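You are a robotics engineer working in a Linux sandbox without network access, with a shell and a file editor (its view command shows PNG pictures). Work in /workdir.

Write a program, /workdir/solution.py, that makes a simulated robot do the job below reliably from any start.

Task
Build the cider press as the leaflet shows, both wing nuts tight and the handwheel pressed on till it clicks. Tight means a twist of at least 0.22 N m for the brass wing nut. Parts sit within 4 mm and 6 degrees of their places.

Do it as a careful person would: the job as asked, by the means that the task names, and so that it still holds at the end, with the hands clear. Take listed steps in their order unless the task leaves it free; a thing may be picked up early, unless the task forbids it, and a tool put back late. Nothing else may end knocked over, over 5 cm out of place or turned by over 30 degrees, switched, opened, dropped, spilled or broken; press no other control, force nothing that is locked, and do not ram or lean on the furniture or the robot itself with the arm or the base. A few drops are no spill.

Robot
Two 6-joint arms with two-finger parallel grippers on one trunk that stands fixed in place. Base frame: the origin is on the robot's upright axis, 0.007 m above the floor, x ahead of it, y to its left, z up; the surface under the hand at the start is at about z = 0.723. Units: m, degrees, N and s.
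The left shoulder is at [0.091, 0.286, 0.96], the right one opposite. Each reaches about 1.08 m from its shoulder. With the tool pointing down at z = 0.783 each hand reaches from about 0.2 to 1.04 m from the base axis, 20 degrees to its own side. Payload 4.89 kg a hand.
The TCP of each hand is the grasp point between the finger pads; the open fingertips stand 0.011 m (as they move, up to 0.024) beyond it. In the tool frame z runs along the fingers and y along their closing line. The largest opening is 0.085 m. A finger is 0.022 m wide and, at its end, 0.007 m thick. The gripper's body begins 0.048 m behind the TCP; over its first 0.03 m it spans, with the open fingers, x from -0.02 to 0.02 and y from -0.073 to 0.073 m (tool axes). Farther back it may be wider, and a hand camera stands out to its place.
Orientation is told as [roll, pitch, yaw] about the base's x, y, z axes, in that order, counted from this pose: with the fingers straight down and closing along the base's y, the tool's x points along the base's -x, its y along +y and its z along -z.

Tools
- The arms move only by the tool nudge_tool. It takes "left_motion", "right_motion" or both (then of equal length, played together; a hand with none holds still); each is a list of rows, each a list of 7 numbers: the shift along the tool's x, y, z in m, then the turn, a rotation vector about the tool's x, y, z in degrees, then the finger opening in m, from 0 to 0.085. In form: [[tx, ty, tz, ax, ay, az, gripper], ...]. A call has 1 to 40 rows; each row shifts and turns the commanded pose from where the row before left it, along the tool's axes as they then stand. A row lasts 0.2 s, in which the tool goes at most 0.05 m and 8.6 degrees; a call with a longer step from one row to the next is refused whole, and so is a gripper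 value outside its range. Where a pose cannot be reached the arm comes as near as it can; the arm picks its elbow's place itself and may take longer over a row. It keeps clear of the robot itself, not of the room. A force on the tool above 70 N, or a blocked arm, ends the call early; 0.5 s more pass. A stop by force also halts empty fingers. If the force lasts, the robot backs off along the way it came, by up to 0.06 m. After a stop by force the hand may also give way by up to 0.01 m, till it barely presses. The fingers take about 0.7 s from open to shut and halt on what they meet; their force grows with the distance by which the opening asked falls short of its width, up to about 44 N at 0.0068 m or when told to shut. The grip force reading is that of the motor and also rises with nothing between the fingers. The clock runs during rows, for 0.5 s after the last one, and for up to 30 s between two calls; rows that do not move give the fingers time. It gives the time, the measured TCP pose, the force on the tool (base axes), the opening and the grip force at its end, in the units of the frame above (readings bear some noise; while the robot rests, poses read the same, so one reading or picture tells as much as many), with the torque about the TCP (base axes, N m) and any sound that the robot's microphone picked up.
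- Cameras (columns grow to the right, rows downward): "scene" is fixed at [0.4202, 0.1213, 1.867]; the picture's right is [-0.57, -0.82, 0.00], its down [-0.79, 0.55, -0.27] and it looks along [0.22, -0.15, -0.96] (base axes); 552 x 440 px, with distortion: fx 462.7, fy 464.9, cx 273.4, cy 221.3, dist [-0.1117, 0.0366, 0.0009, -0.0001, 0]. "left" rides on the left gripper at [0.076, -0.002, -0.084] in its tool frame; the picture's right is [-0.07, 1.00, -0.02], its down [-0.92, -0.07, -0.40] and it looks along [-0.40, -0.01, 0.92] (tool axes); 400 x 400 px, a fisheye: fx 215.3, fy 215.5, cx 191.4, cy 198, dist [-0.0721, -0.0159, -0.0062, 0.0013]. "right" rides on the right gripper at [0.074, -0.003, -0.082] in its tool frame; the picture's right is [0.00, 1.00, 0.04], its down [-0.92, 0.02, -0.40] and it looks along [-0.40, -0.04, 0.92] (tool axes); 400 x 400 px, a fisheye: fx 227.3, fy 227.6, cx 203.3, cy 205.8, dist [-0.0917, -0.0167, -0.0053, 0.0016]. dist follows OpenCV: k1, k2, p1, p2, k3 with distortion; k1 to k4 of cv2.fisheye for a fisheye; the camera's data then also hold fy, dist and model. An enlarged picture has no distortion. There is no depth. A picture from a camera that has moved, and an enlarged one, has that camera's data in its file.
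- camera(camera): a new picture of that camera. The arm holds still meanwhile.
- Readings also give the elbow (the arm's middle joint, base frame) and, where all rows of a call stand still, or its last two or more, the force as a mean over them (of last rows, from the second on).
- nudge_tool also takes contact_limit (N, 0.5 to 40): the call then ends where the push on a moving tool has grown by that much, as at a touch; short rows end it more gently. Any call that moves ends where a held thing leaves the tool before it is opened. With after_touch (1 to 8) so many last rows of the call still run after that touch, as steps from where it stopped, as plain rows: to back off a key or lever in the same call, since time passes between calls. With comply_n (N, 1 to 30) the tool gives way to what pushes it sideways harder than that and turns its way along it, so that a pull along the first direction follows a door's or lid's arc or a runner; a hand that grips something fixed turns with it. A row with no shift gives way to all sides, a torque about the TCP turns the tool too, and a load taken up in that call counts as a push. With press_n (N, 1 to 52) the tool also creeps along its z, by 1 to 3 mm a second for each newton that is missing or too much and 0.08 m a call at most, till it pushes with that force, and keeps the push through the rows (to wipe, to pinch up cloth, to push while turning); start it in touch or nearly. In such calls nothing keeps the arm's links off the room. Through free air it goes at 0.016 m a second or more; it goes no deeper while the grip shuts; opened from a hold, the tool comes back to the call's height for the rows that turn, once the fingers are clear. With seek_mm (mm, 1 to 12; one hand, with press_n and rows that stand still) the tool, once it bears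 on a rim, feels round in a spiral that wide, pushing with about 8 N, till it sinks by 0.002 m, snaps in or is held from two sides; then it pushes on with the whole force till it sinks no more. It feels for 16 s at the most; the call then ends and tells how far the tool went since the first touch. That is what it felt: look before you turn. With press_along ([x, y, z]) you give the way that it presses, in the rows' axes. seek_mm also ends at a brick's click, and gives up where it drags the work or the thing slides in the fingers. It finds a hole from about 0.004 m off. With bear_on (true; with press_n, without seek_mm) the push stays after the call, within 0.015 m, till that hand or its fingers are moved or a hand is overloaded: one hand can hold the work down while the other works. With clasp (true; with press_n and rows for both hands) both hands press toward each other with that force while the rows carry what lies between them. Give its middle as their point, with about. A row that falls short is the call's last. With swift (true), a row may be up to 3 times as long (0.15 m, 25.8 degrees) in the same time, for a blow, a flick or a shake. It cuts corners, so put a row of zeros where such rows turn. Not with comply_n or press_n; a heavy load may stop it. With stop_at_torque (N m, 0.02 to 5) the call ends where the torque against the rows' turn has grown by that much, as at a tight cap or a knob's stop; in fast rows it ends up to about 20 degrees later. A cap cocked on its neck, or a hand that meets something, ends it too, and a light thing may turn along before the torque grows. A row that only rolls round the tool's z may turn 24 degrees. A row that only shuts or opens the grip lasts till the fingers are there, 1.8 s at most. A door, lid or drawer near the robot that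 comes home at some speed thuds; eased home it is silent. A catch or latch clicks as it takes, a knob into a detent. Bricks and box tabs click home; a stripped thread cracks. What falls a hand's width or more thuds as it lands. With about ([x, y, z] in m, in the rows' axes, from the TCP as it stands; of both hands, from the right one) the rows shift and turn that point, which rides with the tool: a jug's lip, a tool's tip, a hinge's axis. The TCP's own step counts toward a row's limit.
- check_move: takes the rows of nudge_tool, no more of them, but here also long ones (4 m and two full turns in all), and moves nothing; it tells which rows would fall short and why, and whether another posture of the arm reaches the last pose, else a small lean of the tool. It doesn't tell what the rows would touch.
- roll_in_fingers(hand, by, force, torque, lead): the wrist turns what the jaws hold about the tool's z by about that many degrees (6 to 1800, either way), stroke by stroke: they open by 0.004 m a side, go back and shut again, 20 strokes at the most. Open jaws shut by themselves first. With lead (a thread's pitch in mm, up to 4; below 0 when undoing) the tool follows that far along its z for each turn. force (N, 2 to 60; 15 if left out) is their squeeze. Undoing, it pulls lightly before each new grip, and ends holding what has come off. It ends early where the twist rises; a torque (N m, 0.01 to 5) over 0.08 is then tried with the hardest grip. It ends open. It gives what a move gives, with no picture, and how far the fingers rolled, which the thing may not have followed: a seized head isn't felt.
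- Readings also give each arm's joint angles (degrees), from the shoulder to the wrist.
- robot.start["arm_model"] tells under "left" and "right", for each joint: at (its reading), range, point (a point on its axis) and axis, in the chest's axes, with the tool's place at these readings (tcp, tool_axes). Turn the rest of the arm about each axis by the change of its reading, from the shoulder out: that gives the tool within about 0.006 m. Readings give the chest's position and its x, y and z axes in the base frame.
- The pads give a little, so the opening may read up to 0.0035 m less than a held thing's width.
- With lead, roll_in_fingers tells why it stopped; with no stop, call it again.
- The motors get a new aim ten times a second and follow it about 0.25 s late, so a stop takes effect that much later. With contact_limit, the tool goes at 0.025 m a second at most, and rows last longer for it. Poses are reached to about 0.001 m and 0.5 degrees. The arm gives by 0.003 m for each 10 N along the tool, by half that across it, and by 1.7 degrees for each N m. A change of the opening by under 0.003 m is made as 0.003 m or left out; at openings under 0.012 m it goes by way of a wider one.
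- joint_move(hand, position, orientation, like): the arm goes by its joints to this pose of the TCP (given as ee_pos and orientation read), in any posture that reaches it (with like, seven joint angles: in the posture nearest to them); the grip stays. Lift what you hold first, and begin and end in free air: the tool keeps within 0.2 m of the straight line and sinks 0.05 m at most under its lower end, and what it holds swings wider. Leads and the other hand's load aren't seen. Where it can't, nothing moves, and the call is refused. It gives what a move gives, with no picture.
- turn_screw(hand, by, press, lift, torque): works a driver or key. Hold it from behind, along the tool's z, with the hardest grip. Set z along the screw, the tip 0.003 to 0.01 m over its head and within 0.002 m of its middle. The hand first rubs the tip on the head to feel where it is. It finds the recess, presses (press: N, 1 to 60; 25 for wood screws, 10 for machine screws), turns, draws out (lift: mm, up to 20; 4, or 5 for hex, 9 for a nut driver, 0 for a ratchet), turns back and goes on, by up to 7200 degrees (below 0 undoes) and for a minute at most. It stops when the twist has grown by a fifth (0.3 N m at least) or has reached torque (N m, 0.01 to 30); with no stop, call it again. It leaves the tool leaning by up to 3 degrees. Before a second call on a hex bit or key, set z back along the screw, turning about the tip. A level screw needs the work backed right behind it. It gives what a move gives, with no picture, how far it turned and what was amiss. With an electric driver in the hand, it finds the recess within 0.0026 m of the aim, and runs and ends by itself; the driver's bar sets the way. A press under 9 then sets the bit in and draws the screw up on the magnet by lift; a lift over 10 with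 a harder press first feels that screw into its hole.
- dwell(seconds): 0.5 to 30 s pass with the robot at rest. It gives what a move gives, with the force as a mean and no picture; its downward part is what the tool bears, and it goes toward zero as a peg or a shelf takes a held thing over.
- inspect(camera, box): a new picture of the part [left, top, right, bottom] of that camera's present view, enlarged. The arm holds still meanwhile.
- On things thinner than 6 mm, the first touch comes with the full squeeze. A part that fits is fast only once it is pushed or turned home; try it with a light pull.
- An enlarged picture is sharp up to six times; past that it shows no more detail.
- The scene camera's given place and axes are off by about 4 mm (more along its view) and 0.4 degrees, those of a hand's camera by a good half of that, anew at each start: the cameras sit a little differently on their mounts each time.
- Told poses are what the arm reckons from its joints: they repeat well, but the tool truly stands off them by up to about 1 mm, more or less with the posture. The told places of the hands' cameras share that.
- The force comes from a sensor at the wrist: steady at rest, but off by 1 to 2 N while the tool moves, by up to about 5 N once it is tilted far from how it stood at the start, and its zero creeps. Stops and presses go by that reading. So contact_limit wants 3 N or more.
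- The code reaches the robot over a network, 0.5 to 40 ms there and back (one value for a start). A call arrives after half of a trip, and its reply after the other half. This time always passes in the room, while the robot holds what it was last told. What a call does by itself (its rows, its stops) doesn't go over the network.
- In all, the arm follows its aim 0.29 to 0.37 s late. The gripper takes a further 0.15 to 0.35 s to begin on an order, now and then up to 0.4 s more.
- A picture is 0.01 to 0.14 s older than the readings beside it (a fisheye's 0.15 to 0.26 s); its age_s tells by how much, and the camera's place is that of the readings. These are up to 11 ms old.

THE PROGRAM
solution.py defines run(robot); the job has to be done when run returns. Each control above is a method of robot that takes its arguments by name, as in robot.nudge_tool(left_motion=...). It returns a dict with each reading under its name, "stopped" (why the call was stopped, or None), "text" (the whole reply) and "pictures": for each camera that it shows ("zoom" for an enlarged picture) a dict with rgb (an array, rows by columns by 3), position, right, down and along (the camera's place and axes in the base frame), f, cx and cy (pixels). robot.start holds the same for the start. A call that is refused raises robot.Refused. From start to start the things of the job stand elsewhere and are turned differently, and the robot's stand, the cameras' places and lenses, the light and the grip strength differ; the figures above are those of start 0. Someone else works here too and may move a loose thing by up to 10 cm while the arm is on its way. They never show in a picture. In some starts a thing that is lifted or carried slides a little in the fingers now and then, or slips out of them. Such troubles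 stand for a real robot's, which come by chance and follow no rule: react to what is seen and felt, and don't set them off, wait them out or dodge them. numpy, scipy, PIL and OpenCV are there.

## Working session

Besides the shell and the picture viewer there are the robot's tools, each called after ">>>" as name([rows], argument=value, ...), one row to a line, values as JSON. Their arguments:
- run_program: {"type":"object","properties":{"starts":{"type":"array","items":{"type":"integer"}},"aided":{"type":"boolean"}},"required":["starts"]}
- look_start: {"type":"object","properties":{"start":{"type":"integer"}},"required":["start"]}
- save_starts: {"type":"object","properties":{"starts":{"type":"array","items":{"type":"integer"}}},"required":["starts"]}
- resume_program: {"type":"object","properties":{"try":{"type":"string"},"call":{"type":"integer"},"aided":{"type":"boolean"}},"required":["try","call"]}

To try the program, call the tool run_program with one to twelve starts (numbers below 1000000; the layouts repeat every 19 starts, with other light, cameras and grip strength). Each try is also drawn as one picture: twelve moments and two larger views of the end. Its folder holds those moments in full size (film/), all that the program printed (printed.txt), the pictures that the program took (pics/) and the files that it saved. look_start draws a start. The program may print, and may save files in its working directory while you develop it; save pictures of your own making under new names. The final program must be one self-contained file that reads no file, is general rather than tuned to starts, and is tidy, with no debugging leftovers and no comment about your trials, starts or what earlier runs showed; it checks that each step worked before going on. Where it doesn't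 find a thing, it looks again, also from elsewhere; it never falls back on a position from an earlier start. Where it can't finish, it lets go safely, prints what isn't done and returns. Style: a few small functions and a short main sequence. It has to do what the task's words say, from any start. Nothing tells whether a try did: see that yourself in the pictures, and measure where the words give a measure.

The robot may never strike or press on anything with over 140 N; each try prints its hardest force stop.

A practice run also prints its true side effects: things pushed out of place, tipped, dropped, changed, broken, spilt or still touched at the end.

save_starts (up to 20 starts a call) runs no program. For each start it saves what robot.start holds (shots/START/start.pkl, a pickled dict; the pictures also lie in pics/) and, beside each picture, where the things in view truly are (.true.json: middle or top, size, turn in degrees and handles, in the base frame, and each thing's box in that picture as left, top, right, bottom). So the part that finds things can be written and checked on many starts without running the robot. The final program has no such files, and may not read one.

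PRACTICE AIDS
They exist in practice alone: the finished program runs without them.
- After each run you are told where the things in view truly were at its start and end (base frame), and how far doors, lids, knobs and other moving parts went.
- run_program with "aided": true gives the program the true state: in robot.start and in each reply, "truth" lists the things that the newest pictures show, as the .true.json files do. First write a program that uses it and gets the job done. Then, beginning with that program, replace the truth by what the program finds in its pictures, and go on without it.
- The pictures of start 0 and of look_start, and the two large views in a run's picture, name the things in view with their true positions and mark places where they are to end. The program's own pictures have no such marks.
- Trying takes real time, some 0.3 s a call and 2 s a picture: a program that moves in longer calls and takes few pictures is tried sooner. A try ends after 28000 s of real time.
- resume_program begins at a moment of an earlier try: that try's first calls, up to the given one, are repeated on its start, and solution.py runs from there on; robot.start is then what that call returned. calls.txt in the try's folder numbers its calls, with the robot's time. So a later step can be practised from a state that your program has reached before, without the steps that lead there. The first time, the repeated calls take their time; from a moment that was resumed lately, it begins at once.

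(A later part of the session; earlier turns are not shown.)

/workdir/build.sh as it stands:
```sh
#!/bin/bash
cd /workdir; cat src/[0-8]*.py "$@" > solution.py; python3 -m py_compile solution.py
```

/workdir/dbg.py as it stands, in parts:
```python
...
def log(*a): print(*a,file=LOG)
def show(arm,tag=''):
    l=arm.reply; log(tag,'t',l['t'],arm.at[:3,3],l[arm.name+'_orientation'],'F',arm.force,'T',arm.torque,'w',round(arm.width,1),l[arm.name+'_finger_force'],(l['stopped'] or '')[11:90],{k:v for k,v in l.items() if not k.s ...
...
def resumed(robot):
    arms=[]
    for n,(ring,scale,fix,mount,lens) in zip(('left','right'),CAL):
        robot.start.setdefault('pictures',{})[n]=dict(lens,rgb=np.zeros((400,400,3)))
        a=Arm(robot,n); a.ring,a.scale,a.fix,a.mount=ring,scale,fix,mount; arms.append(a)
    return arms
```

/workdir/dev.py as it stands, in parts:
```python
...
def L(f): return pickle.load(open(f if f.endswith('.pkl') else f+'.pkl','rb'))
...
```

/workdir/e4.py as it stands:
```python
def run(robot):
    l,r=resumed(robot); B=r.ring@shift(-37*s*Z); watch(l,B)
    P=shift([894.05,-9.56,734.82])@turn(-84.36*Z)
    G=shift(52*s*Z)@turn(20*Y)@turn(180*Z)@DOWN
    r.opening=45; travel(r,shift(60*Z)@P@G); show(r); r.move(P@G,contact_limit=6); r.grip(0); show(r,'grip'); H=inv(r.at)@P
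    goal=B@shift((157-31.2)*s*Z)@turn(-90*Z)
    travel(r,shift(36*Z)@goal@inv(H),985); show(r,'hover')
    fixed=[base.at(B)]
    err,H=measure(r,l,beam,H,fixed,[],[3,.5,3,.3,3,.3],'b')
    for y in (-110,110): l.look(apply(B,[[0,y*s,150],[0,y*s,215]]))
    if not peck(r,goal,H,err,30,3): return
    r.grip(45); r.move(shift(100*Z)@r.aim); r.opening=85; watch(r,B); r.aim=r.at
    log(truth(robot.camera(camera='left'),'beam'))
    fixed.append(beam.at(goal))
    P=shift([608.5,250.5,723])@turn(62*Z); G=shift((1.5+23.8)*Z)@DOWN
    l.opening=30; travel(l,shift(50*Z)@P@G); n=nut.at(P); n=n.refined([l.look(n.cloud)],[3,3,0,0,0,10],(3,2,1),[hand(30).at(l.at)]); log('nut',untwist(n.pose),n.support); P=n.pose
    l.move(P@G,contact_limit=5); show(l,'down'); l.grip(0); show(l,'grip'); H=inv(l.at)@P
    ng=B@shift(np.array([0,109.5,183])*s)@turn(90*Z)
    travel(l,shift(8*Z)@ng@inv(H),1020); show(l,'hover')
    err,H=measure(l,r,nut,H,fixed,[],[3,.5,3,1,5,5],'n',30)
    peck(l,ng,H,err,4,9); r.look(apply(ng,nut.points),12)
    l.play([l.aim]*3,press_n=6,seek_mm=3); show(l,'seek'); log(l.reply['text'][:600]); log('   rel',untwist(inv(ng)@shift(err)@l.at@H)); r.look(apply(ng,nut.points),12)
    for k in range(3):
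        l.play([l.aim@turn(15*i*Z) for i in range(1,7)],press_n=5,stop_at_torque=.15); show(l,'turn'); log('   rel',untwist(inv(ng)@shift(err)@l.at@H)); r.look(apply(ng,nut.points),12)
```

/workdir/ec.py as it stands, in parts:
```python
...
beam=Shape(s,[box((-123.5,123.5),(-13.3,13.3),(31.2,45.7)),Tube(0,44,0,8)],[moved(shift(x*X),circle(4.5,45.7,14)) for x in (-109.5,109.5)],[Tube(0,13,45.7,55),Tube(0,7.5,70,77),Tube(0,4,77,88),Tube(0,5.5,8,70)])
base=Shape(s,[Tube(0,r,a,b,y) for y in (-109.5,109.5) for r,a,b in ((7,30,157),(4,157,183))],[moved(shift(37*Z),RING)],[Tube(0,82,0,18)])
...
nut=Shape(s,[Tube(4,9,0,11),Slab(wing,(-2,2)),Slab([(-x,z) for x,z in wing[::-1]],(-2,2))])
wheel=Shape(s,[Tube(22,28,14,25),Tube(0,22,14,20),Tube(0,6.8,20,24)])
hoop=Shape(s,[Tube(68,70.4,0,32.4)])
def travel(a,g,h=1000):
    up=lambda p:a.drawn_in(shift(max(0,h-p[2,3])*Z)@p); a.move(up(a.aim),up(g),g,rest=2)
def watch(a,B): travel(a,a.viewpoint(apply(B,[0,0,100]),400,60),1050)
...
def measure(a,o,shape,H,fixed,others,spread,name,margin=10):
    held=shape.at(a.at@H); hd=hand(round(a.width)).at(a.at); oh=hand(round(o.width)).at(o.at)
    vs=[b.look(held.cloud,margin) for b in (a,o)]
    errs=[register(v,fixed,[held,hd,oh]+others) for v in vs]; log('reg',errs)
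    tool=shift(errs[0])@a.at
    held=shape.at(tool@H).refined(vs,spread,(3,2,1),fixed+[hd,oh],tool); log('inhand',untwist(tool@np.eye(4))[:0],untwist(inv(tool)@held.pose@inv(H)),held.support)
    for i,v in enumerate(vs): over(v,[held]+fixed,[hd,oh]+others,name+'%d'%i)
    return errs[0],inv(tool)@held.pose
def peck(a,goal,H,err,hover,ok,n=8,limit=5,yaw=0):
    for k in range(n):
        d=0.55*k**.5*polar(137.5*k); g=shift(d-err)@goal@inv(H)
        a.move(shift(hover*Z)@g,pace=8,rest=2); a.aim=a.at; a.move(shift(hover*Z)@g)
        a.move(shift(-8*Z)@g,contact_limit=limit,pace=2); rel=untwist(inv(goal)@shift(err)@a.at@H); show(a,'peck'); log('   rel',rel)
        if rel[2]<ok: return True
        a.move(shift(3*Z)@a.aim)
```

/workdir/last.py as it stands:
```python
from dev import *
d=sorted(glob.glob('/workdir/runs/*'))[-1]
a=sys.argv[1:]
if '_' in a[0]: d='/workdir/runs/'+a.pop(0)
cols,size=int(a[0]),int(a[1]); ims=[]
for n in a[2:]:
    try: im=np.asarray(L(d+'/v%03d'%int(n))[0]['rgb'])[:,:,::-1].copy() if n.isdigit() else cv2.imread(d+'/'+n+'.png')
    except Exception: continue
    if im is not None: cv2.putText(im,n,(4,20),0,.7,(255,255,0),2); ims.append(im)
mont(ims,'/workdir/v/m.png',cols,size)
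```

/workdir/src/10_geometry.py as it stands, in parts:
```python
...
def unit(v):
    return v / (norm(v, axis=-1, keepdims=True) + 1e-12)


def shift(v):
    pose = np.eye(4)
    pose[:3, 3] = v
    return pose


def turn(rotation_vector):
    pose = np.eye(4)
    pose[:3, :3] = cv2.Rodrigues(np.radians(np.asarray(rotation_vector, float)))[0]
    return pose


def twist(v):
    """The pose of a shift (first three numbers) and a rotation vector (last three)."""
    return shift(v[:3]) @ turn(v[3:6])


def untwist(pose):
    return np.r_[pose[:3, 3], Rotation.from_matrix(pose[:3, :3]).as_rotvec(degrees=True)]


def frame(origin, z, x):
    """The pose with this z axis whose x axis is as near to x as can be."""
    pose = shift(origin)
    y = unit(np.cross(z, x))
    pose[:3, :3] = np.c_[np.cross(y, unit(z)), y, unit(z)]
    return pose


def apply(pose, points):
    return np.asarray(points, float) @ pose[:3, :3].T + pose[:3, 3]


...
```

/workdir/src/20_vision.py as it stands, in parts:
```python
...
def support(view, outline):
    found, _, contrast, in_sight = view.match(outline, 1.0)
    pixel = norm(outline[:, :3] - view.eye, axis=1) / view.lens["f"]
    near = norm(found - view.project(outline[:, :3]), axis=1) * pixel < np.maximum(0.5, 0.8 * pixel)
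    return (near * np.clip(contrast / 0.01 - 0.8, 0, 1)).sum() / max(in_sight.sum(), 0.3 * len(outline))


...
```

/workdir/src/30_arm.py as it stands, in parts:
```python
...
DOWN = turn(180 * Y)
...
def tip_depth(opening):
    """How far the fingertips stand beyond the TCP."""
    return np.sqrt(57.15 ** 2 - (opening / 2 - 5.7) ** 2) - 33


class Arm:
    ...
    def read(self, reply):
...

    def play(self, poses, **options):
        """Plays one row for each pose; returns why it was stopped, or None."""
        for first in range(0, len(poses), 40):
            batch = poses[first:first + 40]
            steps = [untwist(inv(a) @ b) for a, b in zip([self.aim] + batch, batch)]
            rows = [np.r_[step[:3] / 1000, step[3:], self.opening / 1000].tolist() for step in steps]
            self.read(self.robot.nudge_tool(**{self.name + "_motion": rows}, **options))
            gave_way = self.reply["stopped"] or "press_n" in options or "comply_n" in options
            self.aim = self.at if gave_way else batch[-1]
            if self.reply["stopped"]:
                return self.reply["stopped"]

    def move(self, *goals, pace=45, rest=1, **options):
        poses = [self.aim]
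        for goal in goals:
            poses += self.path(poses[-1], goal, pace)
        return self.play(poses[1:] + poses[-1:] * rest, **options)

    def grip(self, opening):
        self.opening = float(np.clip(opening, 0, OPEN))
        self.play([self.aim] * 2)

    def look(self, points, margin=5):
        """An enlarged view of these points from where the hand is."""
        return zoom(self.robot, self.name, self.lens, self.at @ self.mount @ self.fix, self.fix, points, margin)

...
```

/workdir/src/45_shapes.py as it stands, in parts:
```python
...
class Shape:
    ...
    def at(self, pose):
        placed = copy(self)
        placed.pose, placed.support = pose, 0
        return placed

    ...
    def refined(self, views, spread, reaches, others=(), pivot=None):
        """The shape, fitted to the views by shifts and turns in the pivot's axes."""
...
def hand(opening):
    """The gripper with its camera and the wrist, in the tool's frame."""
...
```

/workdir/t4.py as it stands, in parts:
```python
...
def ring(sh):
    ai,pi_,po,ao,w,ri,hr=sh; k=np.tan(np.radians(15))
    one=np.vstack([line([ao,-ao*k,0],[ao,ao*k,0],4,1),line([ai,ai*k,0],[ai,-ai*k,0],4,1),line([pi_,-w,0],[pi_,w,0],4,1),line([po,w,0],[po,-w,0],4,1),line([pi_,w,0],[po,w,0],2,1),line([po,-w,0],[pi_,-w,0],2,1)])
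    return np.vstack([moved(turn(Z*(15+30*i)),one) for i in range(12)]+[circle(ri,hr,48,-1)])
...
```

View /workdir/v/m.png

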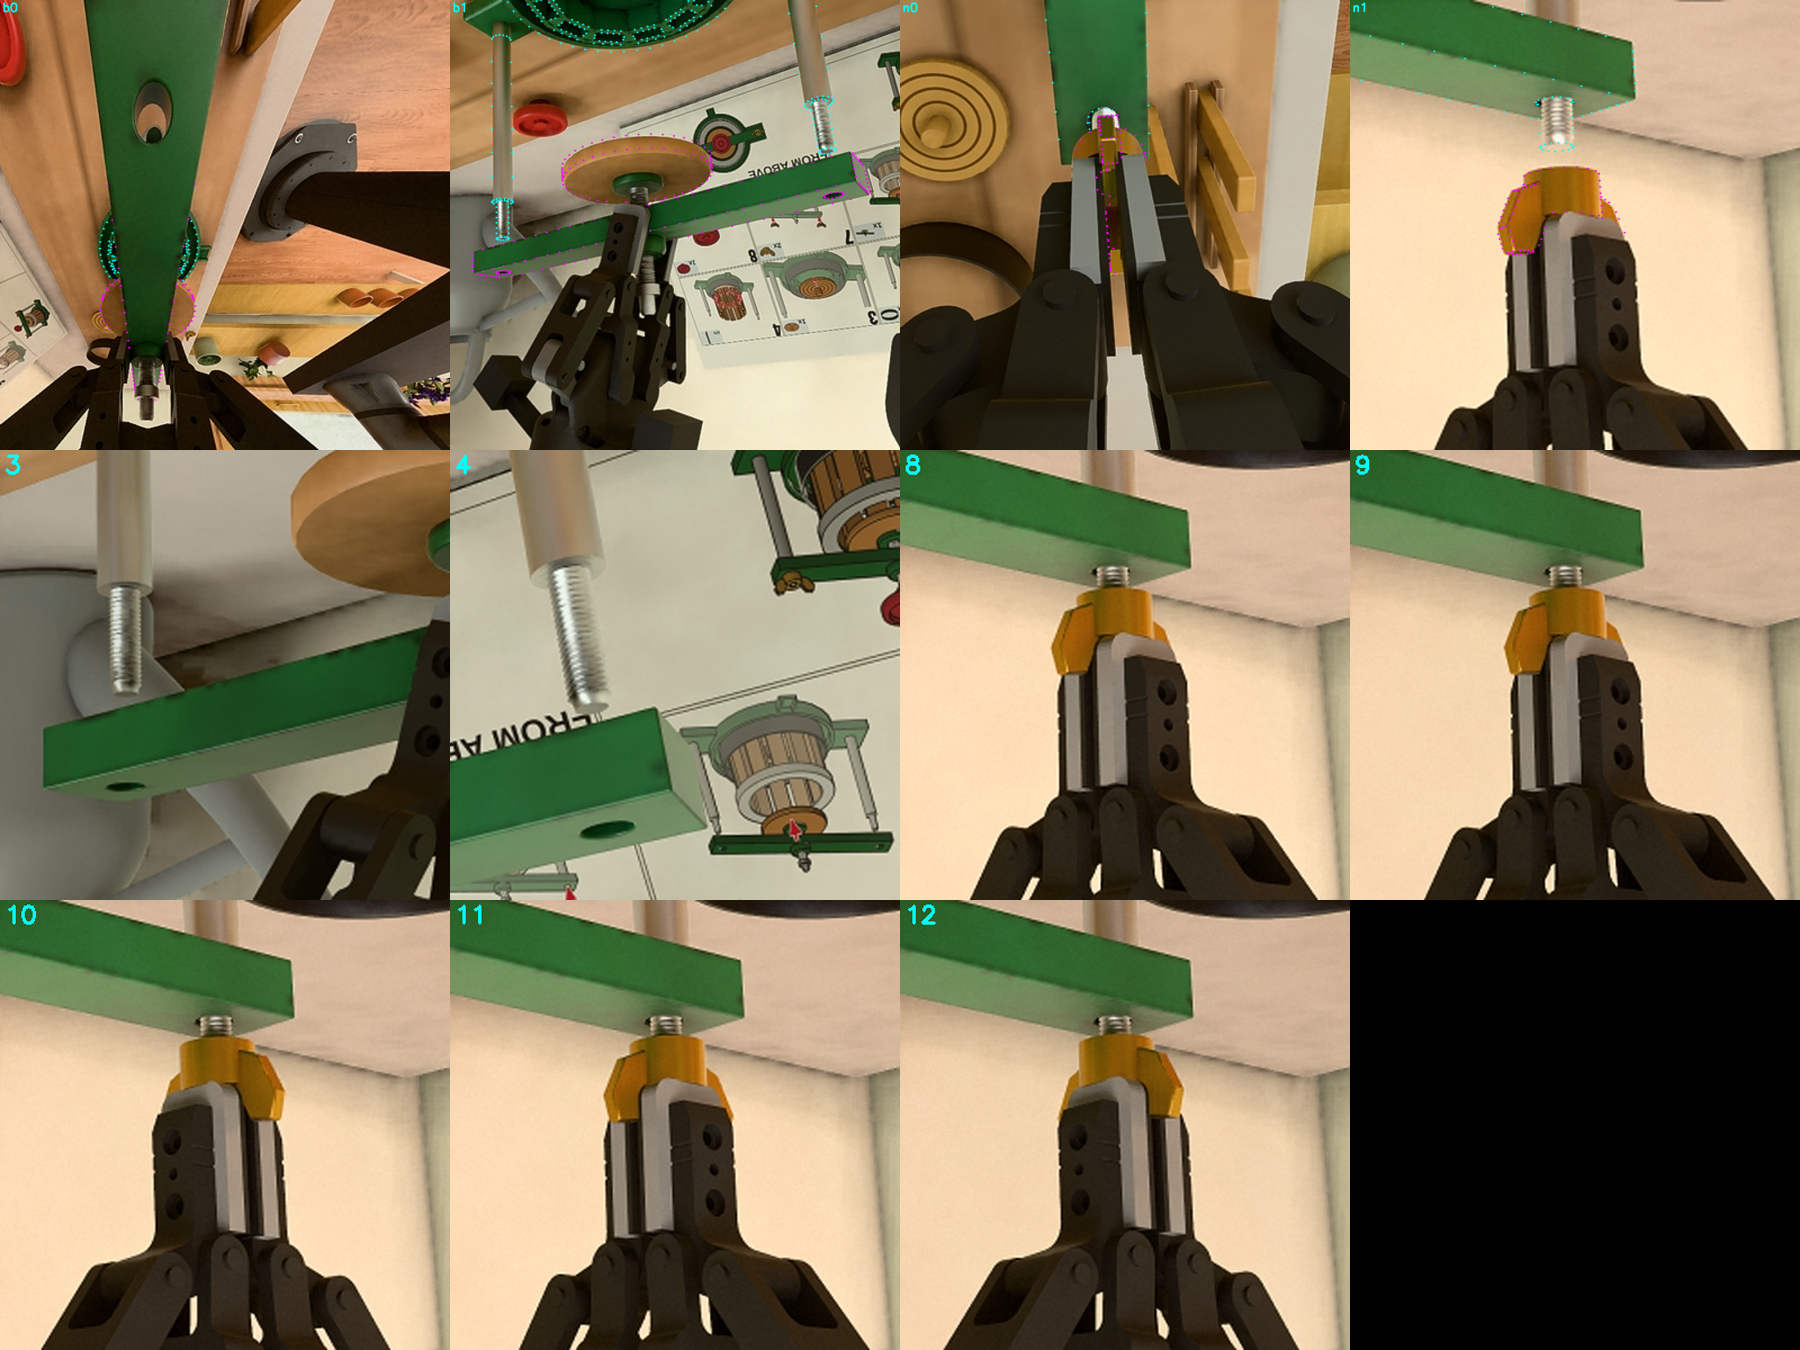

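```bash
cd /workdir
python3 -c "
from dev import *
print([j['range'] for j in L('shots/0/start.pkl')['arm_model']['left']['joints']] if 'joints' in L('shots/0/start.pkl')['arm_model']['left'] else L('shots/0/start.pkl')['arm_model']['left'])"
cat > e5.py <<'E'
def run(robot):
    l,r=resumed(robot); B=r.ring@shift(-37*s*Z); l.opening=0; show(l,'start')
    goal=B@shift((157-31.2)*s*Z)@turn(-90*Z); fixed=[base.at(B),beam.at(goal)]
    ng=B@shift(np.array([0,109.5,176])*s)
    def roll(by,step,**o):
        n=int(np.ceil(abs(by)/step)); return l.play([l.aim@turn(by*i/n*Z) for i in range(1,n+1)],**o)
    for k in range(9):
        l.grip(52); l.move(frame(l.aim[:3,3],-Z,l.aim[:3,0])); roll(-360,22); l.grip(0); show(l,'regrip')
        st=roll(360,20 if k<4 else 5,press_n=4,stop_at_torque=.12); show(l,'turn'); log(l.reply['left_joint angles'][-1])
        if st: break
    r.look(apply(ng,nut.points),12)
    for k in range(14):
        l.play([l.aim@turn(2*Z)]*3); show(l,'step')
        if abs(l.torque[2])>.75: break
    r.look(apply(ng,nut.points),12)
    l.grip(52); l.move(shift(60*Z)@l.aim); l.opening=85; watch(l,B); l.aim=l.at
    P=shift([872.5,-215,734.5]); r.opening=75; G=shift((10+tip_depth(57))*Z)@DOWN; travel(r,shift(70*Z)@P@G)
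    w=wheel.at(P); w=w.refined([r.look(w.cloud)],[3,3,0,0,0,0],(3,2,1),[hand(75).at(r.at)]); log('wheel',untwist(w.pose),w.support); P=w.pose
    r.move(P@G,contact_limit=5); r.grip(0); show(r,'grip'); H=inv(r.at)@P
    wg=B@shift((157-31.2+88)*s*Z); travel(r,shift(10*Z)@wg@inv(H),1030)
    err,H=measure(r,l,wheel,H,fixed,[],[3,.5,3,2,5,0],'w',30)
    l.look(apply(wg,[[0,0,-25],[0,0,40]]),12)
    peck(r,wg,H,err,4,9); l.look(apply(wg,[[0,0,-25],[0,0,40]]),12)
    for f in (10,20,30,40,50):
        r.play([r.aim]*6,press_n=f); show(r,'press'); log('   rel',untwist(inv(wg)@shift(err)@r.at@H),r.reply.get('right_mean force'))
    l.look(apply(wg,[[0,0,-25],[0,0,40]]),12)
    r.move(shift(4*Z)@r.aim,pace=.5,contact_limit=3); show(r,'pull')
    r.grip(75); r.move(shift(60*Z)@r.aim); l.look(apply(wg,[[0,0,-25],[0,0,40]]),12)
E
./build.sh dbg.py cal7.py ec.py e5.py
```

```text
{'at': [-13.04, 12.56, 0.01, 88.58, 101.22, 89.9, -13.14], 'range': [[-170.0, 170.0], [-95.0, 112.0], [0.0, 0.0], [2.0, 164.0], [-66.0, 273.0], [-170.0, 170.0], [-175.0, 175.0]], 'point': [[0.06, 0.42, 0.0], [0.0911, 0.2856, 0.0], [0.0911, 0.2856, 0.0], [0.1516, 0.434, 0.4148], [0.5263, 0.5208, 0.3391], [0.555, 0.3971, 0.3391], [0.6526, 0.4195, 0.2392]], 'axis': [[0.0, 0.0, -1.0], [-0.2257, 0.9742, 0.0], [0.0, 0.0, 0.0], [-0.2257, 0.9742, 0.0], [0.2257, -0.9742, 0.0], [0.9742, 0.2257, 0.0014], [-0.0018, 0.0013, 1.0]], 'slides': [False, False, False, False, False, False, False], 'tcp': [0.6528, 0.4194, 0.0972], 'tool_axes': [[-1.0, 0.0017, -0.0018], [0.0017, 1.0, -0.0013], [0.0018, -0.0013, -1.0]]}
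```

>>> resume_program(try="012_start0", call=34, aided=true)

```text
start 0: the program crashed; ended at 125 s after 26 calls; force stops 0; side effects: press beam is still touched; picture: runs/013_start0/film.png
truly, at the start (base frame, m): drain plate middle [0.847, 0.181, 0.748], turned -119.0 degrees; black foot hoop middle [0.875, 0.337, 0.751], turned -79.0 degrees; steel top hoop middle [0.831, -0.451, 0.742], turned -153.0 degrees; screw beam middle [0.894, -0.01, 0.78], turned -84.0 degrees; oak stave middle [0.672, 0.188, 0.786], turned 89.0 degrees; oak stave middle [0.673, 0.24, 0.786], turned 88.0 degrees; oak stave middle [0.657, 0.307, 0.786], turned -87.0 degrees; oak stave middle [0.71, 0.194, 0.786], turned -107.0 degrees; oak stave middle [0.713, 0.252, 0.786], turned 76.0 degrees; oak stave middle [0.717, 0.319, 0.786], turned 82.0 degrees; oak stave middle [0.637, -0.205, 0.786], turned 93.0 degrees; oak stave middle [0.641, -0.273, 0.786], turned 92.0 degrees; oak stave middle [0.659, -0.329, 0.786], turned 89.0 degrees; oak stave middle [0.719, -0.228, 0.786], turned 90.0 degrees; oak stave middle [0.718, -0.272, 0.786], turned 85.0 degrees; oak stave middle [0.717, -0.34, 0.786], turned 92.0 degrees
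truly, at the end (base frame, m): drain plate middle [0.847, 0.181, 0.748], turned -119.0 degrees; black foot hoop middle [0.875, 0.337, 0.751], turned -79.0 degrees; steel top hoop middle [0.831, -0.451, 0.742], turned -153.0 degrees; screw beam middle [0.736, -0.015, 0.939], turned -92.0 degrees; oak stave middle [0.672, 0.188, 0.786], turned 89.0 degrees; oak stave middle [0.673, 0.24, 0.786], turned 88.0 degrees; oak stave middle [0.657, 0.307, 0.786], turned -87.0 degrees; oak stave middle [0.71, 0.194, 0.786], turned -107.0 degrees; oak stave middle [0.713, 0.252, 0.786], turned 76.0 degrees; oak stave middle [0.717, 0.319, 0.786], turned 82.0 degrees; oak stave middle [0.637, -0.205, 0.786], turned 93.0 degrees; oak stave middle [0.641, -0.273, 0.786], turned 92.0 degrees; oak stave middle [0.659, -0.329, 0.786], turned 89.0 degrees; oak stave middle [0.719, -0.228, 0.786], turned 90.0 degrees; oak stave middle [0.718, -0.272, 0.786], turned 85.0 degrees; oak stave middle [0.717, -0.34, 0.786], turned 92.0 degrees
Traceback (most recent call last):
  File "solution.py", line 630, in run
    st=roll(360,20 if k<4 else 5,press_n=4,stop_at_torque=.12); show(l,'turn'); log(l.reply['left_joint angles'][-1])
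  File "solution.py", line 627, in roll
    n=int(np.ceil(abs(by)/step)); return l.play([l.aim@turn(by*i/n*Z) for i in range(1,n+1)],**o)
                                         ~~~~~~^^^^^^^^^^^^^^^^^^^^^^^^^^^^^^^^^^^^^^^^^^^^^^^^^^
  File "solution.py", line 300, in play
    self.read(self.robot.nudge_tool(**{self.name + "_motion": rows}, **options))
              ~~~~~~~~~~~~~~~~~~~~~^^^^^^^^^^^^^^^^^^^^^^^^^^^^^^^^^^^^^^^^^^^^
Refused: row 1 steps farther than a row can; nothing moved
```

```bash
cd /workdir && d=$(ls -d runs/* | tail -1); cut -c1-230 $d/log.txt; python3 last.py 4 400 1 2 w0 w1 6 7 8 9
```

```text
start t 57.6 [ 538.3  113.  1040.4] [0.4, -50.1, -33.1] F [-0.1 -0.3 -4.5] T [-0.22 -0.34 -0.02] w 85.1 0.0  
regrip t 65.7 [ 539.5  115.3 1040.4] [0.7, 0.1, 156.9] F [ 0.  -0.2  0.1] T [ 0.03  0.   -0.01] w 0.0 35.4  
turn t 69.9 [ 539.   114.7 1013.9] [0.4, -0.3, 166.0] F [ 0.7  0.4 -0.1] T [-0.05  0.12  0.  ] w 0.0 34.8  {'left hand out of reach, approached as far as the arm can': 'row 18 (row 18: joint 6 at its end (1 is at the shoulder); sh
-175.4
regrip t 78.5 [ 539.6  116.1 1013.6] [0.0, 0.1, 156.6] F [-0.3  0.  -0.1] T [ 0.01 -0.03  0.  ] w 0.0 35.4  
turn t 82.7 [539.4 115.3 987.3] [0.0, 0.0, 165.9] F [ 0.1 -0.5 -0.1] T [0.09 0.02 0.  ] w 0.0 35.9  {'left hand out of reach, approached as far as the arm can': 'row 18 (row 18: joint 6 at its end (1 is at the shoulder); short by 
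-175.3
regrip t 91.0 [540.1 116.6 987.1] [0.2, 0.1, 156.8] F [-0.3  0.4 -0.3] T [-0.05 -0.03  0.  ] w 0.0 34.3  
turn t 95.2 [539.9 115.9 961.2] [0.2, 0.0, 165.8] F [-0.3 -0.2 -0.2] T [ 0.04 -0.04  0.  ] w 0.0 33.8  {'left hand out of reach, approached as far as the arm can': 'row 18 (row 18: joint 6 at its end (1 is at the shoulder); short 
-175.6
regrip t 103.8 [540.2 118.2 961. ] [0.5, 0.0, 157.1] F [-0.6 -0.3  0.4] T [ 0.05 -0.08 -0.01] w 0.0 36.1  
turn t 108.0 [540.4 117.  936.6] [0.5, 0.0, 166.2] F [ 0.3 -0.4 -0.3] T [0.06 0.06 0.  ] w 0.0 35.7  {'left hand out of reach, approached as far as the arm can': 'row 18 (row 18: joint 6 at its end (1 is at the shoulder); short by
-175.5
regrip t 116.4 [541.  118.8 936.6] [0.0, 0.1, 157.0] F [ 0.  -0.4 -0.4] T [ 0.06  0.02 -0.01] w 0.0 35.2  [ WARN:0@0.248] global loadsave.cpp:275 findDecoder imread_('/workdir/runs/013_start0/w0.png'): can't open/read file: check file path/integrity
[ WARN:0@0.248] global loadsave.cpp:275 findDecoder imread_('/workdir/runs/013_start0/w1.png'): can't open/read file: check file path/integrity
Traceback (most recent call last):
  File "/workdir/last.py", line 10, in <module>
    mont(ims,'/workdir/v/m.png',cols,size)
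    ~~~~^^^^^^^^^^^^^^^^^^^^^^^^^^^^^^^^^^
  File "/workdir/mont.py", line 11, in mont
    cv2.imwrite(out,np.vstack([np.hstack(ims[i:i+cols]) for i in range(0,len(ims),cols)]))
                    ~~~~~~~~~^^^^^^^^^^^^^^^^^^^^^^^^^^^^^^^^^^^^^^^^^^^^^^^^^^^^^^^^^^^^
ValueError: need at least one array to concatenate
```

View /workdir/v/m.png

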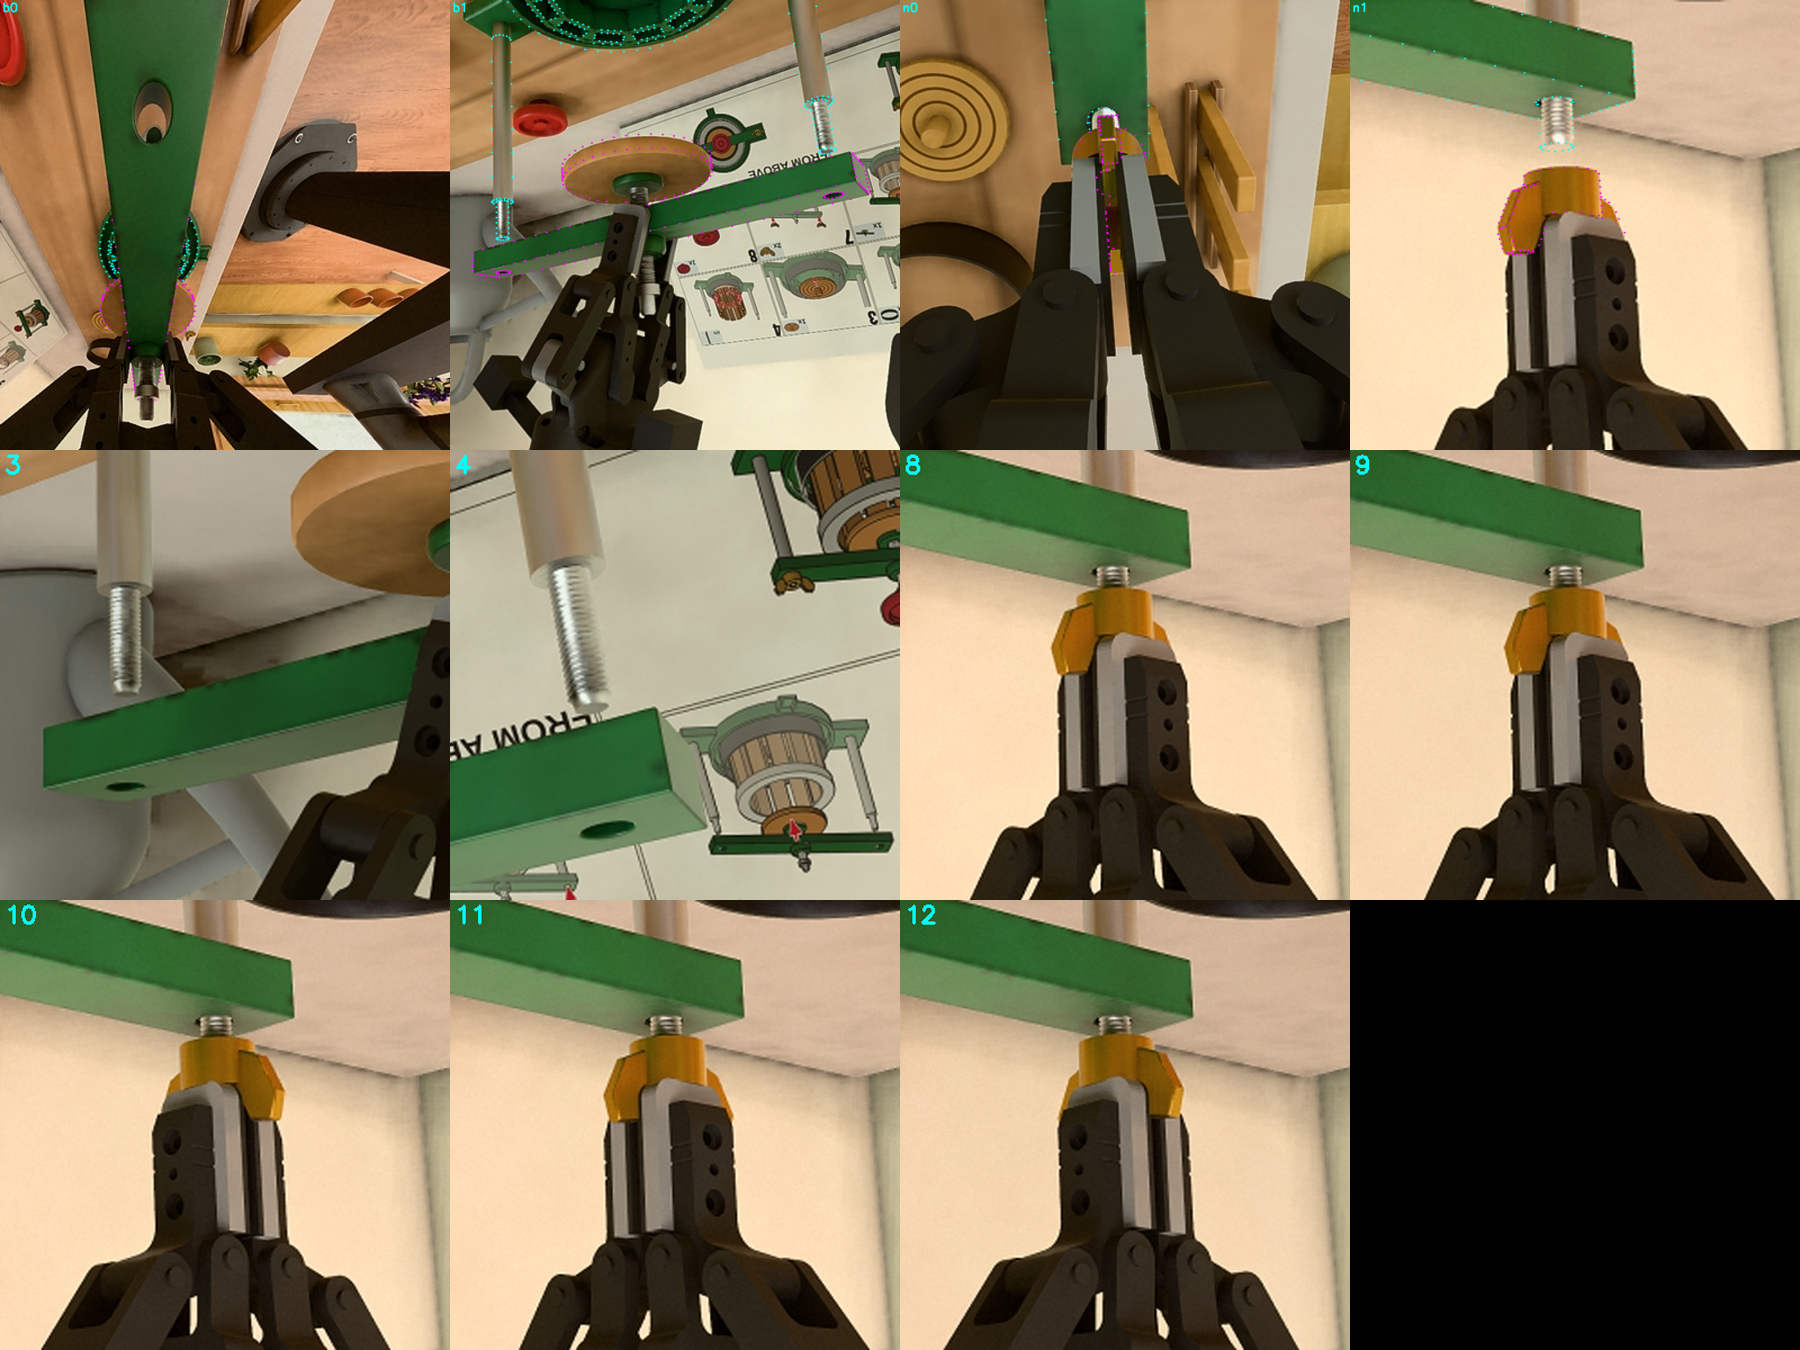

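```bash
cd /workdir
python3 - <<'E'
a=open('/workdir/e4.py').read(); b=open('/workdir/e5.py').read()
a=a[:a.index("    l.play([l.aim]*3,press_n=6")].replace("G=shift((1.5+23.8)*Z)","G=shift((12+24)*Z)").replace("l.opening=30","l.opening=16").replace("hand(30)","hand(16)").replace("    for y in (-110,110): l.look(apply(B,[[0,y*s,150],[0,y*s,215]]))\n","")
b=b[b.index("    ng=B@"):].replace("range(9)","range(18)")
i=b.index("        l.grip(52); l.move(frame"); j=b.index("    r.look(apply(ng")
b=b[:i]+"""        st=roll(180,20 if k<8 else 5,press_n=4,stop_at_torque=.12); show(l,'turn')
        if st: break
        l.grip(52); l.aim=l.at; l.move(frame(ng[:3,3]*[1,1,0]-err*[1,1,0]+l.aim[2,3]*Z,-Z,l.aim[:3,0])); roll(-180,22); l.grip(0)
"""+b[j:]
open('/workdir/e6.py','w').write(a+b)
E
./build.sh dbg.py cal7.py ec.py e6.py
```

```text
(no output)
```

>>> resume_program(try="007_start0", call=24, aided=true)

```text
start 0: the program ran to its end; ended at 174 s after 82 calls; force stops 0; side effects: none; picture: runs/014_start0/film.png
truly, at the start (base frame, m): drain plate middle [0.847, 0.181, 0.748], turned -119.0 degrees; black foot hoop middle [0.875, 0.337, 0.751], turned -79.0 degrees; steel top hoop middle [0.831, -0.451, 0.742], turned -153.0 degrees; screw beam middle [0.894, -0.01, 0.78], turned -84.0 degrees; oak stave middle [0.672, 0.188, 0.786], turned 89.0 degrees; oak stave middle [0.673, 0.24, 0.786], turned 88.0 degrees; oak stave middle [0.657, 0.307, 0.786], turned -87.0 degrees; oak stave middle [0.71, 0.194, 0.786], turned -107.0 degrees; oak stave middle [0.713, 0.252, 0.786], turned 76.0 degrees; oak stave middle [0.717, 0.319, 0.786], turned 82.0 degrees; oak stave middle [0.637, -0.205, 0.786], turned 93.0 degrees; oak stave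 middle [0.641, -0.273, 0.786], turned 92.0 degrees; oak stave middle [0.659, -0.329, 0.786], turned 89.0 degrees; oak stave middle [0.719, -0.228, 0.786], turned 90.0 degrees; oak stave middle [0.718, -0.272, 0.786], turned 85.0 degrees; oak stave middle [0.717, -0.34, 0.786], turned 92.0 degrees
truly, at the end (base frame, m): drain plate middle [0.847, 0.182, 0.748], turned -119.0 degrees; black foot hoop middle [0.875, 0.338, 0.751], turned -79.0 degrees; steel top hoop middle [0.83, -0.451, 0.742], turned -153.0 degrees; screw beam middle [0.726, -0.009, 0.909], turned -95.0 degrees; oak stave middle [0.671, 0.188, 0.786], turned 89.0 degrees; oak stave middle [0.673, 0.24, 0.786], turned 89.0 degrees; oak stave middle [0.657, 0.307, 0.786], turned -87.0 degrees; oak stave middle [0.71, 0.195, 0.786], turned -107.0 degrees; oak stave middle [0.713, 0.252, 0.786], turned 76.0 degrees; oak stave middle [0.716, 0.319, 0.786], turned 82.0 degrees; oak stave middle [0.637, -0.204, 0.786], turned 93.0 degrees; oak stave middle [0.641, -0.272, 0.786], turned 92.0 degrees; oak stave middle [0.658, -0.328, 0.786], turned 89.0 degrees; oak stave middle [0.719, -0.228, 0.786], turned 90.0 degrees; oak stave middle [0.718, -0.271, 0.786], turned 85.0 degrees; oak stave middle [0.717, -0.339, 0.786], turned 92.0 degrees
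```

```bash
cd /workdir && d=$(ls -d runs/* | tail -1); tail -n +6 $d/log.txt | cut -c1-200; python3 last.py 4 380 7 8 w0 w1 12 13 14 15
```

```text
peck t 62.9 [735.4 -15.1 917. ] [0.7, -20.0, 87.9] F [-0.5  0.2 -2.8] T [ 0.02 -0.06  0.01] w 27.3 43.8 row 19 (right hand): the force on the tool changed by as much as was asked; the 
   rel [-0.48 -0.35  0.14 -0.45  0.05 -0.04]
[([0.735, -0.013, 0.909], -92.0, 0)]
nut [607.63 250.89 723.     0.     0.    61.74] 0.9235111677912083
down t 77.4 [609.1 251.1 759.3] [-0.2, -0.2, 61.8] F [-0.3 -0.4  0.4] T [ 0.07 -0.05  0.01] w 16.1 0.0  
grip t 78.8 [609.1 251.1 759.4] [-0.2, -0.2, 61.8] F [-0.5 -0.4  0.1] T [ 0.08 -0.07  0.  ] w 4.0 40.0  
hover t 82.4 [737.8  99.  967.5] [-0.5, -0.4, 88.5] F [-0.5 -0.2 -1. ] T [ 0.06 -0.07  0.01] w 4.0 40.4  
reg [array([-1.77,  0.34,  0.38]), array([-0.36,  0.16, -0.05])]
inhand [] [ 0.09 -0.46  0.33  1.16  0.41 -0.91] 0.8587507300954796
peck t 86.4 [739.2  98.7 958.1] [1.0, -0.8, 87.4] F [ 0.3 -0.1  0. ] T [0.03 0.06 0.  ] w 4.0 40.0 row 5 (left hand): the force on the tool changed by as much as was asked; the c 
   rel [-0.15  0.11 -0.7   0.03 -0.2  -0.34]
turn t 89.2 [738.3  96.4 954.1] [-1.0, 0.6, -92.6] F [-1.4 -5.4  3.8] T [-0.11  0.05  0.05] w 4.0 40.1  
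turn t 99.3 [738.   95.3 953.3] [0.1, -0.4, -92.4] F [ -2.  -12.5   4.7] T [-0.19  0.05  0.03] w 4.0 39.7  
turn t 111.0 [737.8  95.1 952.3] [-0.3, -0.2, -92.9] F [ -3.1 -19.6   3.6] T [-0.37  0.12 -0.02] w 4.0 39.5  
turn t 121.0 [743.6 101.5 953.3] [0.1, -1.0, -3.8] F [ 0.7 -2.7  0.3] T [ 0.01 -0.06 -0.03] w 4.0 39.2 row 6 (left hand): the torque grew by the amount asked; the commanded pose is n 
step t 122.2 [743.6 101.5 953.3] [-0.1, -1.1, -5.2] F [ 1.3 -4.2 -0.3] T [ 0.01 -0.06  0.05] w 4.0 39.8  
step t 123.5 [743.5 101.3 953.3] [0.0, -1.2, -7.4] F [ 1.1 -3.9 -0.2] T [-0.07 -0.14  0.04] w 4.0 39.9  
step t 124.7 [743.5 101.2 953.3] [0.0, -1.0, -9.3] F [ 1.  -4.  -0.2] T [-0.1  -0.16  0.06] w 4.0 39.2  
step t 125.9 [743.4 101.  953.3] [0.2, -1.2, -11.2] F [ 1.7 -4.   0.2] T [-0.15  0.01  0.05] w 4.0 39.6  
step t 127.1 [743.4 100.9 953.5] [0.0, -1.2, -13.3] F [ 2.3 -3.8  0.1] T [-0.13  0.06  0.03] w 4.0 40.1  
step t 128.3 [743.4 100.6 953.5] [0.1, -1.1, -15.6] F [ 0.7 -5.3 -0.2] T [-0.1   0.06  0.05] w 4.0 39.7  
step t 129.5 [743.3 100.5 953.4] [0.1, -1.1, -17.4] F [ 0.  -5.2 -0.4] T [-0.12 -0.01  0.06] w 4.0 40.2  
step t 130.7 [743.5 100.2 953.4] [0.3, -0.9, -19.3] F [-0.8 -5.5 -0.7] T [-0.22 -0.12  0.06] w 4.0 39.9  
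step t 131.9 [743.5 100.1 953.4] [0.0, -1.0, -21.2] F [-0.4 -5.4 -0.6] T [-0.12 -0.06  0.05] w 4.0 39.6  
step t 133.1 [743.4  99.9 953.4] [0.2, -0.9, -23.3] F [-0.6 -5.6 -0.5] T [-0.18 -0.09  0.07] w 4.0 40.2  
step t 134.3 [743.2  99.7 953.4] [0.3, -1.2, -25.2] F [ 3.4 -7.8 -0.5] T [-0.15  0.06  0.07] w 4.0 39.4  
step t 135.5 [743.   99.8 953.3] [0.2, -1.3, -27.4] F [ 3.2 -7.6 -0.2] T [-0.1   0.03  0.06] w 4.0 39.8  
step t 136.7 [743.   99.6 953.3] [0.3, -1.1, -29.4] F [-1.4 -7.6 -0.2] T [-0.22 -0.06  0.06] w 4.0 40.2  
step t 137.9 [742.9  99.5 953.3] [0.4, -1.1, -31.5] F [ 1.2 -9.2 -0.8] T [-0.28 -0.08  0.07] w 4.0 40.0  
wheel [ 871.54 -214.32  734.5     0.      0.      0.  ] 0.49847420930192315
grip t 154.0 [ 871.5 -214.6  764.2] [0.0, -0.1, 0.0] F [-0.1 -0.2  0.4] T [ 0.01 -0.01  0.02] w 56.1 42.8  
reg [array([ 0.03, -1.31,  0.12]), array([ 0.15, -0.  ,  0.38])]
inhand [] [ 0.28  0.05 -0.07 -0.05  1.02 -0.  ] 0.5827348099591655
peck t 161.6 [734.6 -12.2 984.5] [-0.1, -1.2, -1.7] F [-0.2 -0.8  1. ] T [0.08 0.05 0.01] w 56.1 43.1 row 5 (right hand): the force on the tool changed by as much as was asked; the  
   rel [ 0.41  0.32  1.07 -0.05 -0.08 -0.3 ]
press t 163.4 [734.6 -12.2 984.5] [0.0, -1.2, -1.7] F [-0.2 -1.1  9.4] T [0.07 0.15 0.01] w 56.1 43.2  
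   rel [ 0.41  0.37  1.07  0.05 -0.08 -0.3 ] [-0.23, -1.11, 8.14]
press t 165.2 [734.8 -12.3 984.3] [0.1, -1.4, -1.7] F [-1.3 -1.9 18.7] T [0.14 0.21 0.04] w 56.1 43.2  
   rel [ 0.71  0.33  0.87  0.15 -0.28 -0.29] [-1.04, -1.77, 17.36]
press t 167.0 [737.1 -12.8 981.5] [0.4, -1.9, -1.7] F [ 2.7 -1.1 26.8] T [0.11 0.09 0.01] w 56.1 42.9  
   rel [ 3.29  0.04 -1.93  0.45 -0.78 -0.29] [0.32, -1.98, 25.92]
press t 168.8 [740.7 -13.1 951.4] [0.2, -1.7, -2.0] F [15.8  0.9 13.2] T [ 0.08  0.06 -0.08] w 55.7 42.1  
   rel [  6.79  -0.28 -32.03   0.25  -0.58  -0.59] [10.58, 0.14, 19.47]
press t 170.7 [743.8 -13.  931.1] [0.1, -2.4, -2.0] F [18.  -1.7 41. ] T [-0.09  0.18 -0.09] w 55.7 42.1  
   rel [ 10.25  -0.16 -52.33   0.15  -1.28  -0.59] [18.15, 0.25, 22.9]
pull t 171.5 [743.8 -13.1 931.3] [0.0, -2.3, -2.0] F [ 0.4 -0.2  1.1] T [-0.01  0.01  0.01] w 55.7 40.8 row 2 (right hand): the force on the tool changed by as much as was asked; the  
```

View /workdir/v/m.png

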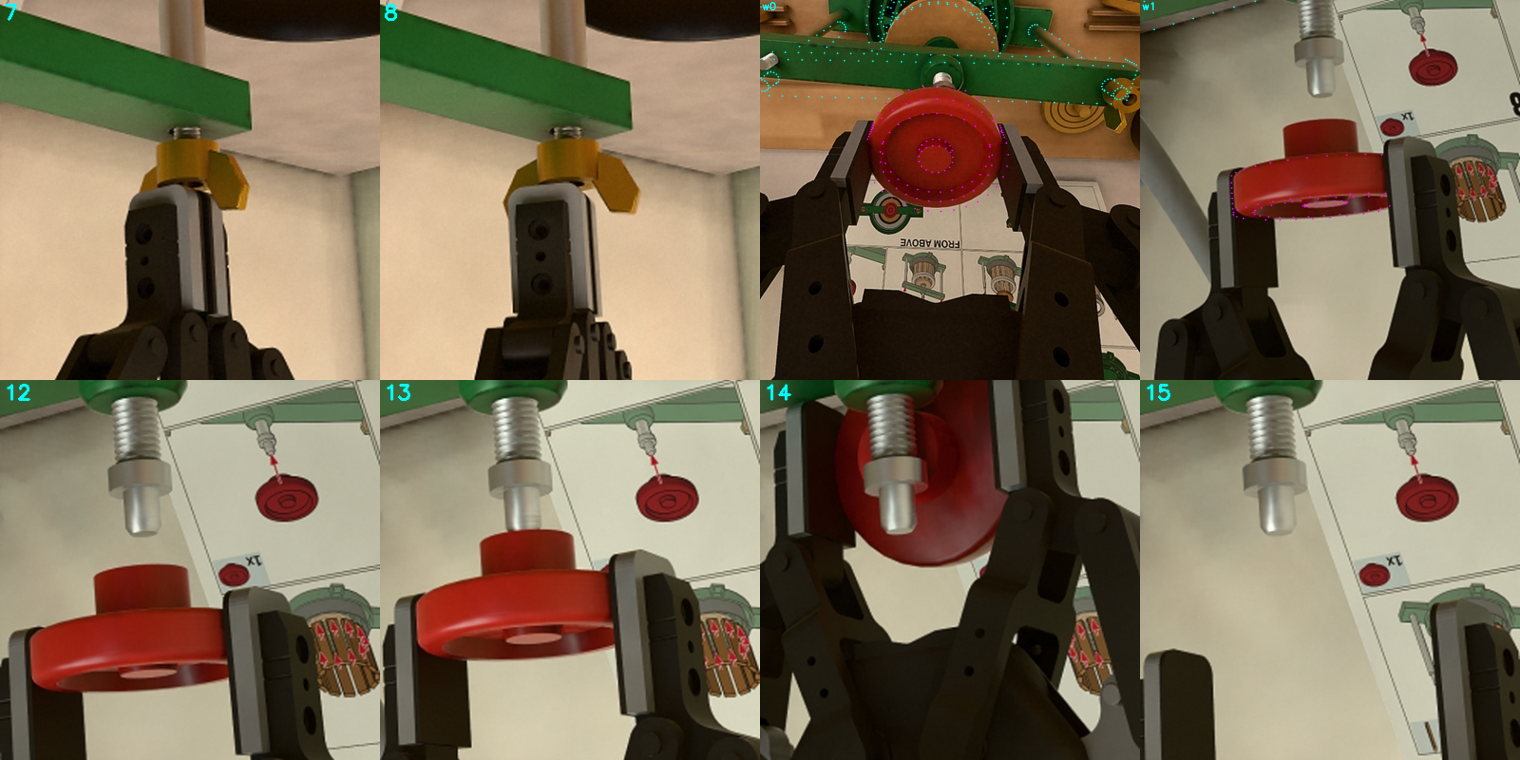

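```bash
cd /workdir
python3 - <<'E'
s=open('/workdir/src/30_arm.py').read()
i=s.index("    def play("); j=s.index("    def move(")
s=s[:i]+'''    def play(self, poses, **options):
        """Plays one row for each pose; returns why it was stopped, or None."""
        for first in range(0, len(poses), 40):
            batch = poses[first:first + 40]
            steps = [untwist(inv(a) @ b) for a, b in zip([self.aim] + batch, batch)]
            rows = [np.r_[step[:3] / 1000, step[3:], self.opening / 1000].tolist() for step in steps]
            self.read(self.robot.nudge_tool(**{self.name + "_motion": rows}, **options))
            self.aim = self.commanded(batch[-1])
            if self.reply["stopped"]:
                return self.reply["stopped"]

    def commanded(self, asked):
        """The pose from which the robot will count the next row."""
        if "row's line" in (self.reply["stopped"] or ""):
            way = unit(asked[:3, 3] - self.aim[:3, 3])
            return shift(way * (way @ (self.at - asked)[:3, 3])) @ asked
        miss = untwist(inv(asked) @ self.at)
        if self.reply["stopped"] or norm(miss[:3]) > 1.2 or norm(miss[3:]) > 0.5:
            return self.at
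        return asked @ twist(0.3 * miss)

'''+s[j:]
open('/workdir/src/30_arm.py','w').write(s)
b=open('/workdir/e6.py').read()
i=b.index("    for k in range(18)"); j=b.index("    r.look(apply(ng")
b=b[:i]+"""    axis=lambda: apply(l.at,30*Z)+0.1*l.force
    l.play([l.aim]*3,press_n=5,comply_n=1.5); show(l,'sink'); log('   rel',untwist(inv(ng)@shift(err)@l.at@H))
    for k in range(18):
        p0=axis(); o=dict(press_n=4,comply_n=1.5) if k<2 else dict(comply_n=1.5) if k<5 else {}
        st=roll(180,10 if k<8 else 5,stop_at_torque=.12,**o); show(l,'turn'); c=(p0+axis())/2; log('    c',c,axis()-p0)
        if st: break
        z=l.at[2,3]; x=l.at[:3,0]; l.grip(52); roll(-180,22); l.move(frame([*c[:2],z-(0.3 if k>=2 else 0)],-Z,-x)); l.grip(0); show(l,'  regrip')
"""+b[j:]
b=b.replace("    for f in (10,20,30,40,50):","    for f in (10,20,30,40,50):\n        if f>10 and (shift(err)@r.at@H)[2,3]>wg[2,3]: break")
open('/workdir/e6.py','w').write(b)
E
sed -i 's/Tube(0,6.8,20,24)\])/Tube(0,6.8,20,24),Tube(0,12,0,14)])/; s/Tube(22,28,14,25)/Tube(22,27.5,14,25)/; s/; a.aim=a.at; a.move(shift(hover/; a.move(shift(hover/' ec.py
./build.sh dbg.py cal7.py ec.py e6.py
```

```text
(no output)
```

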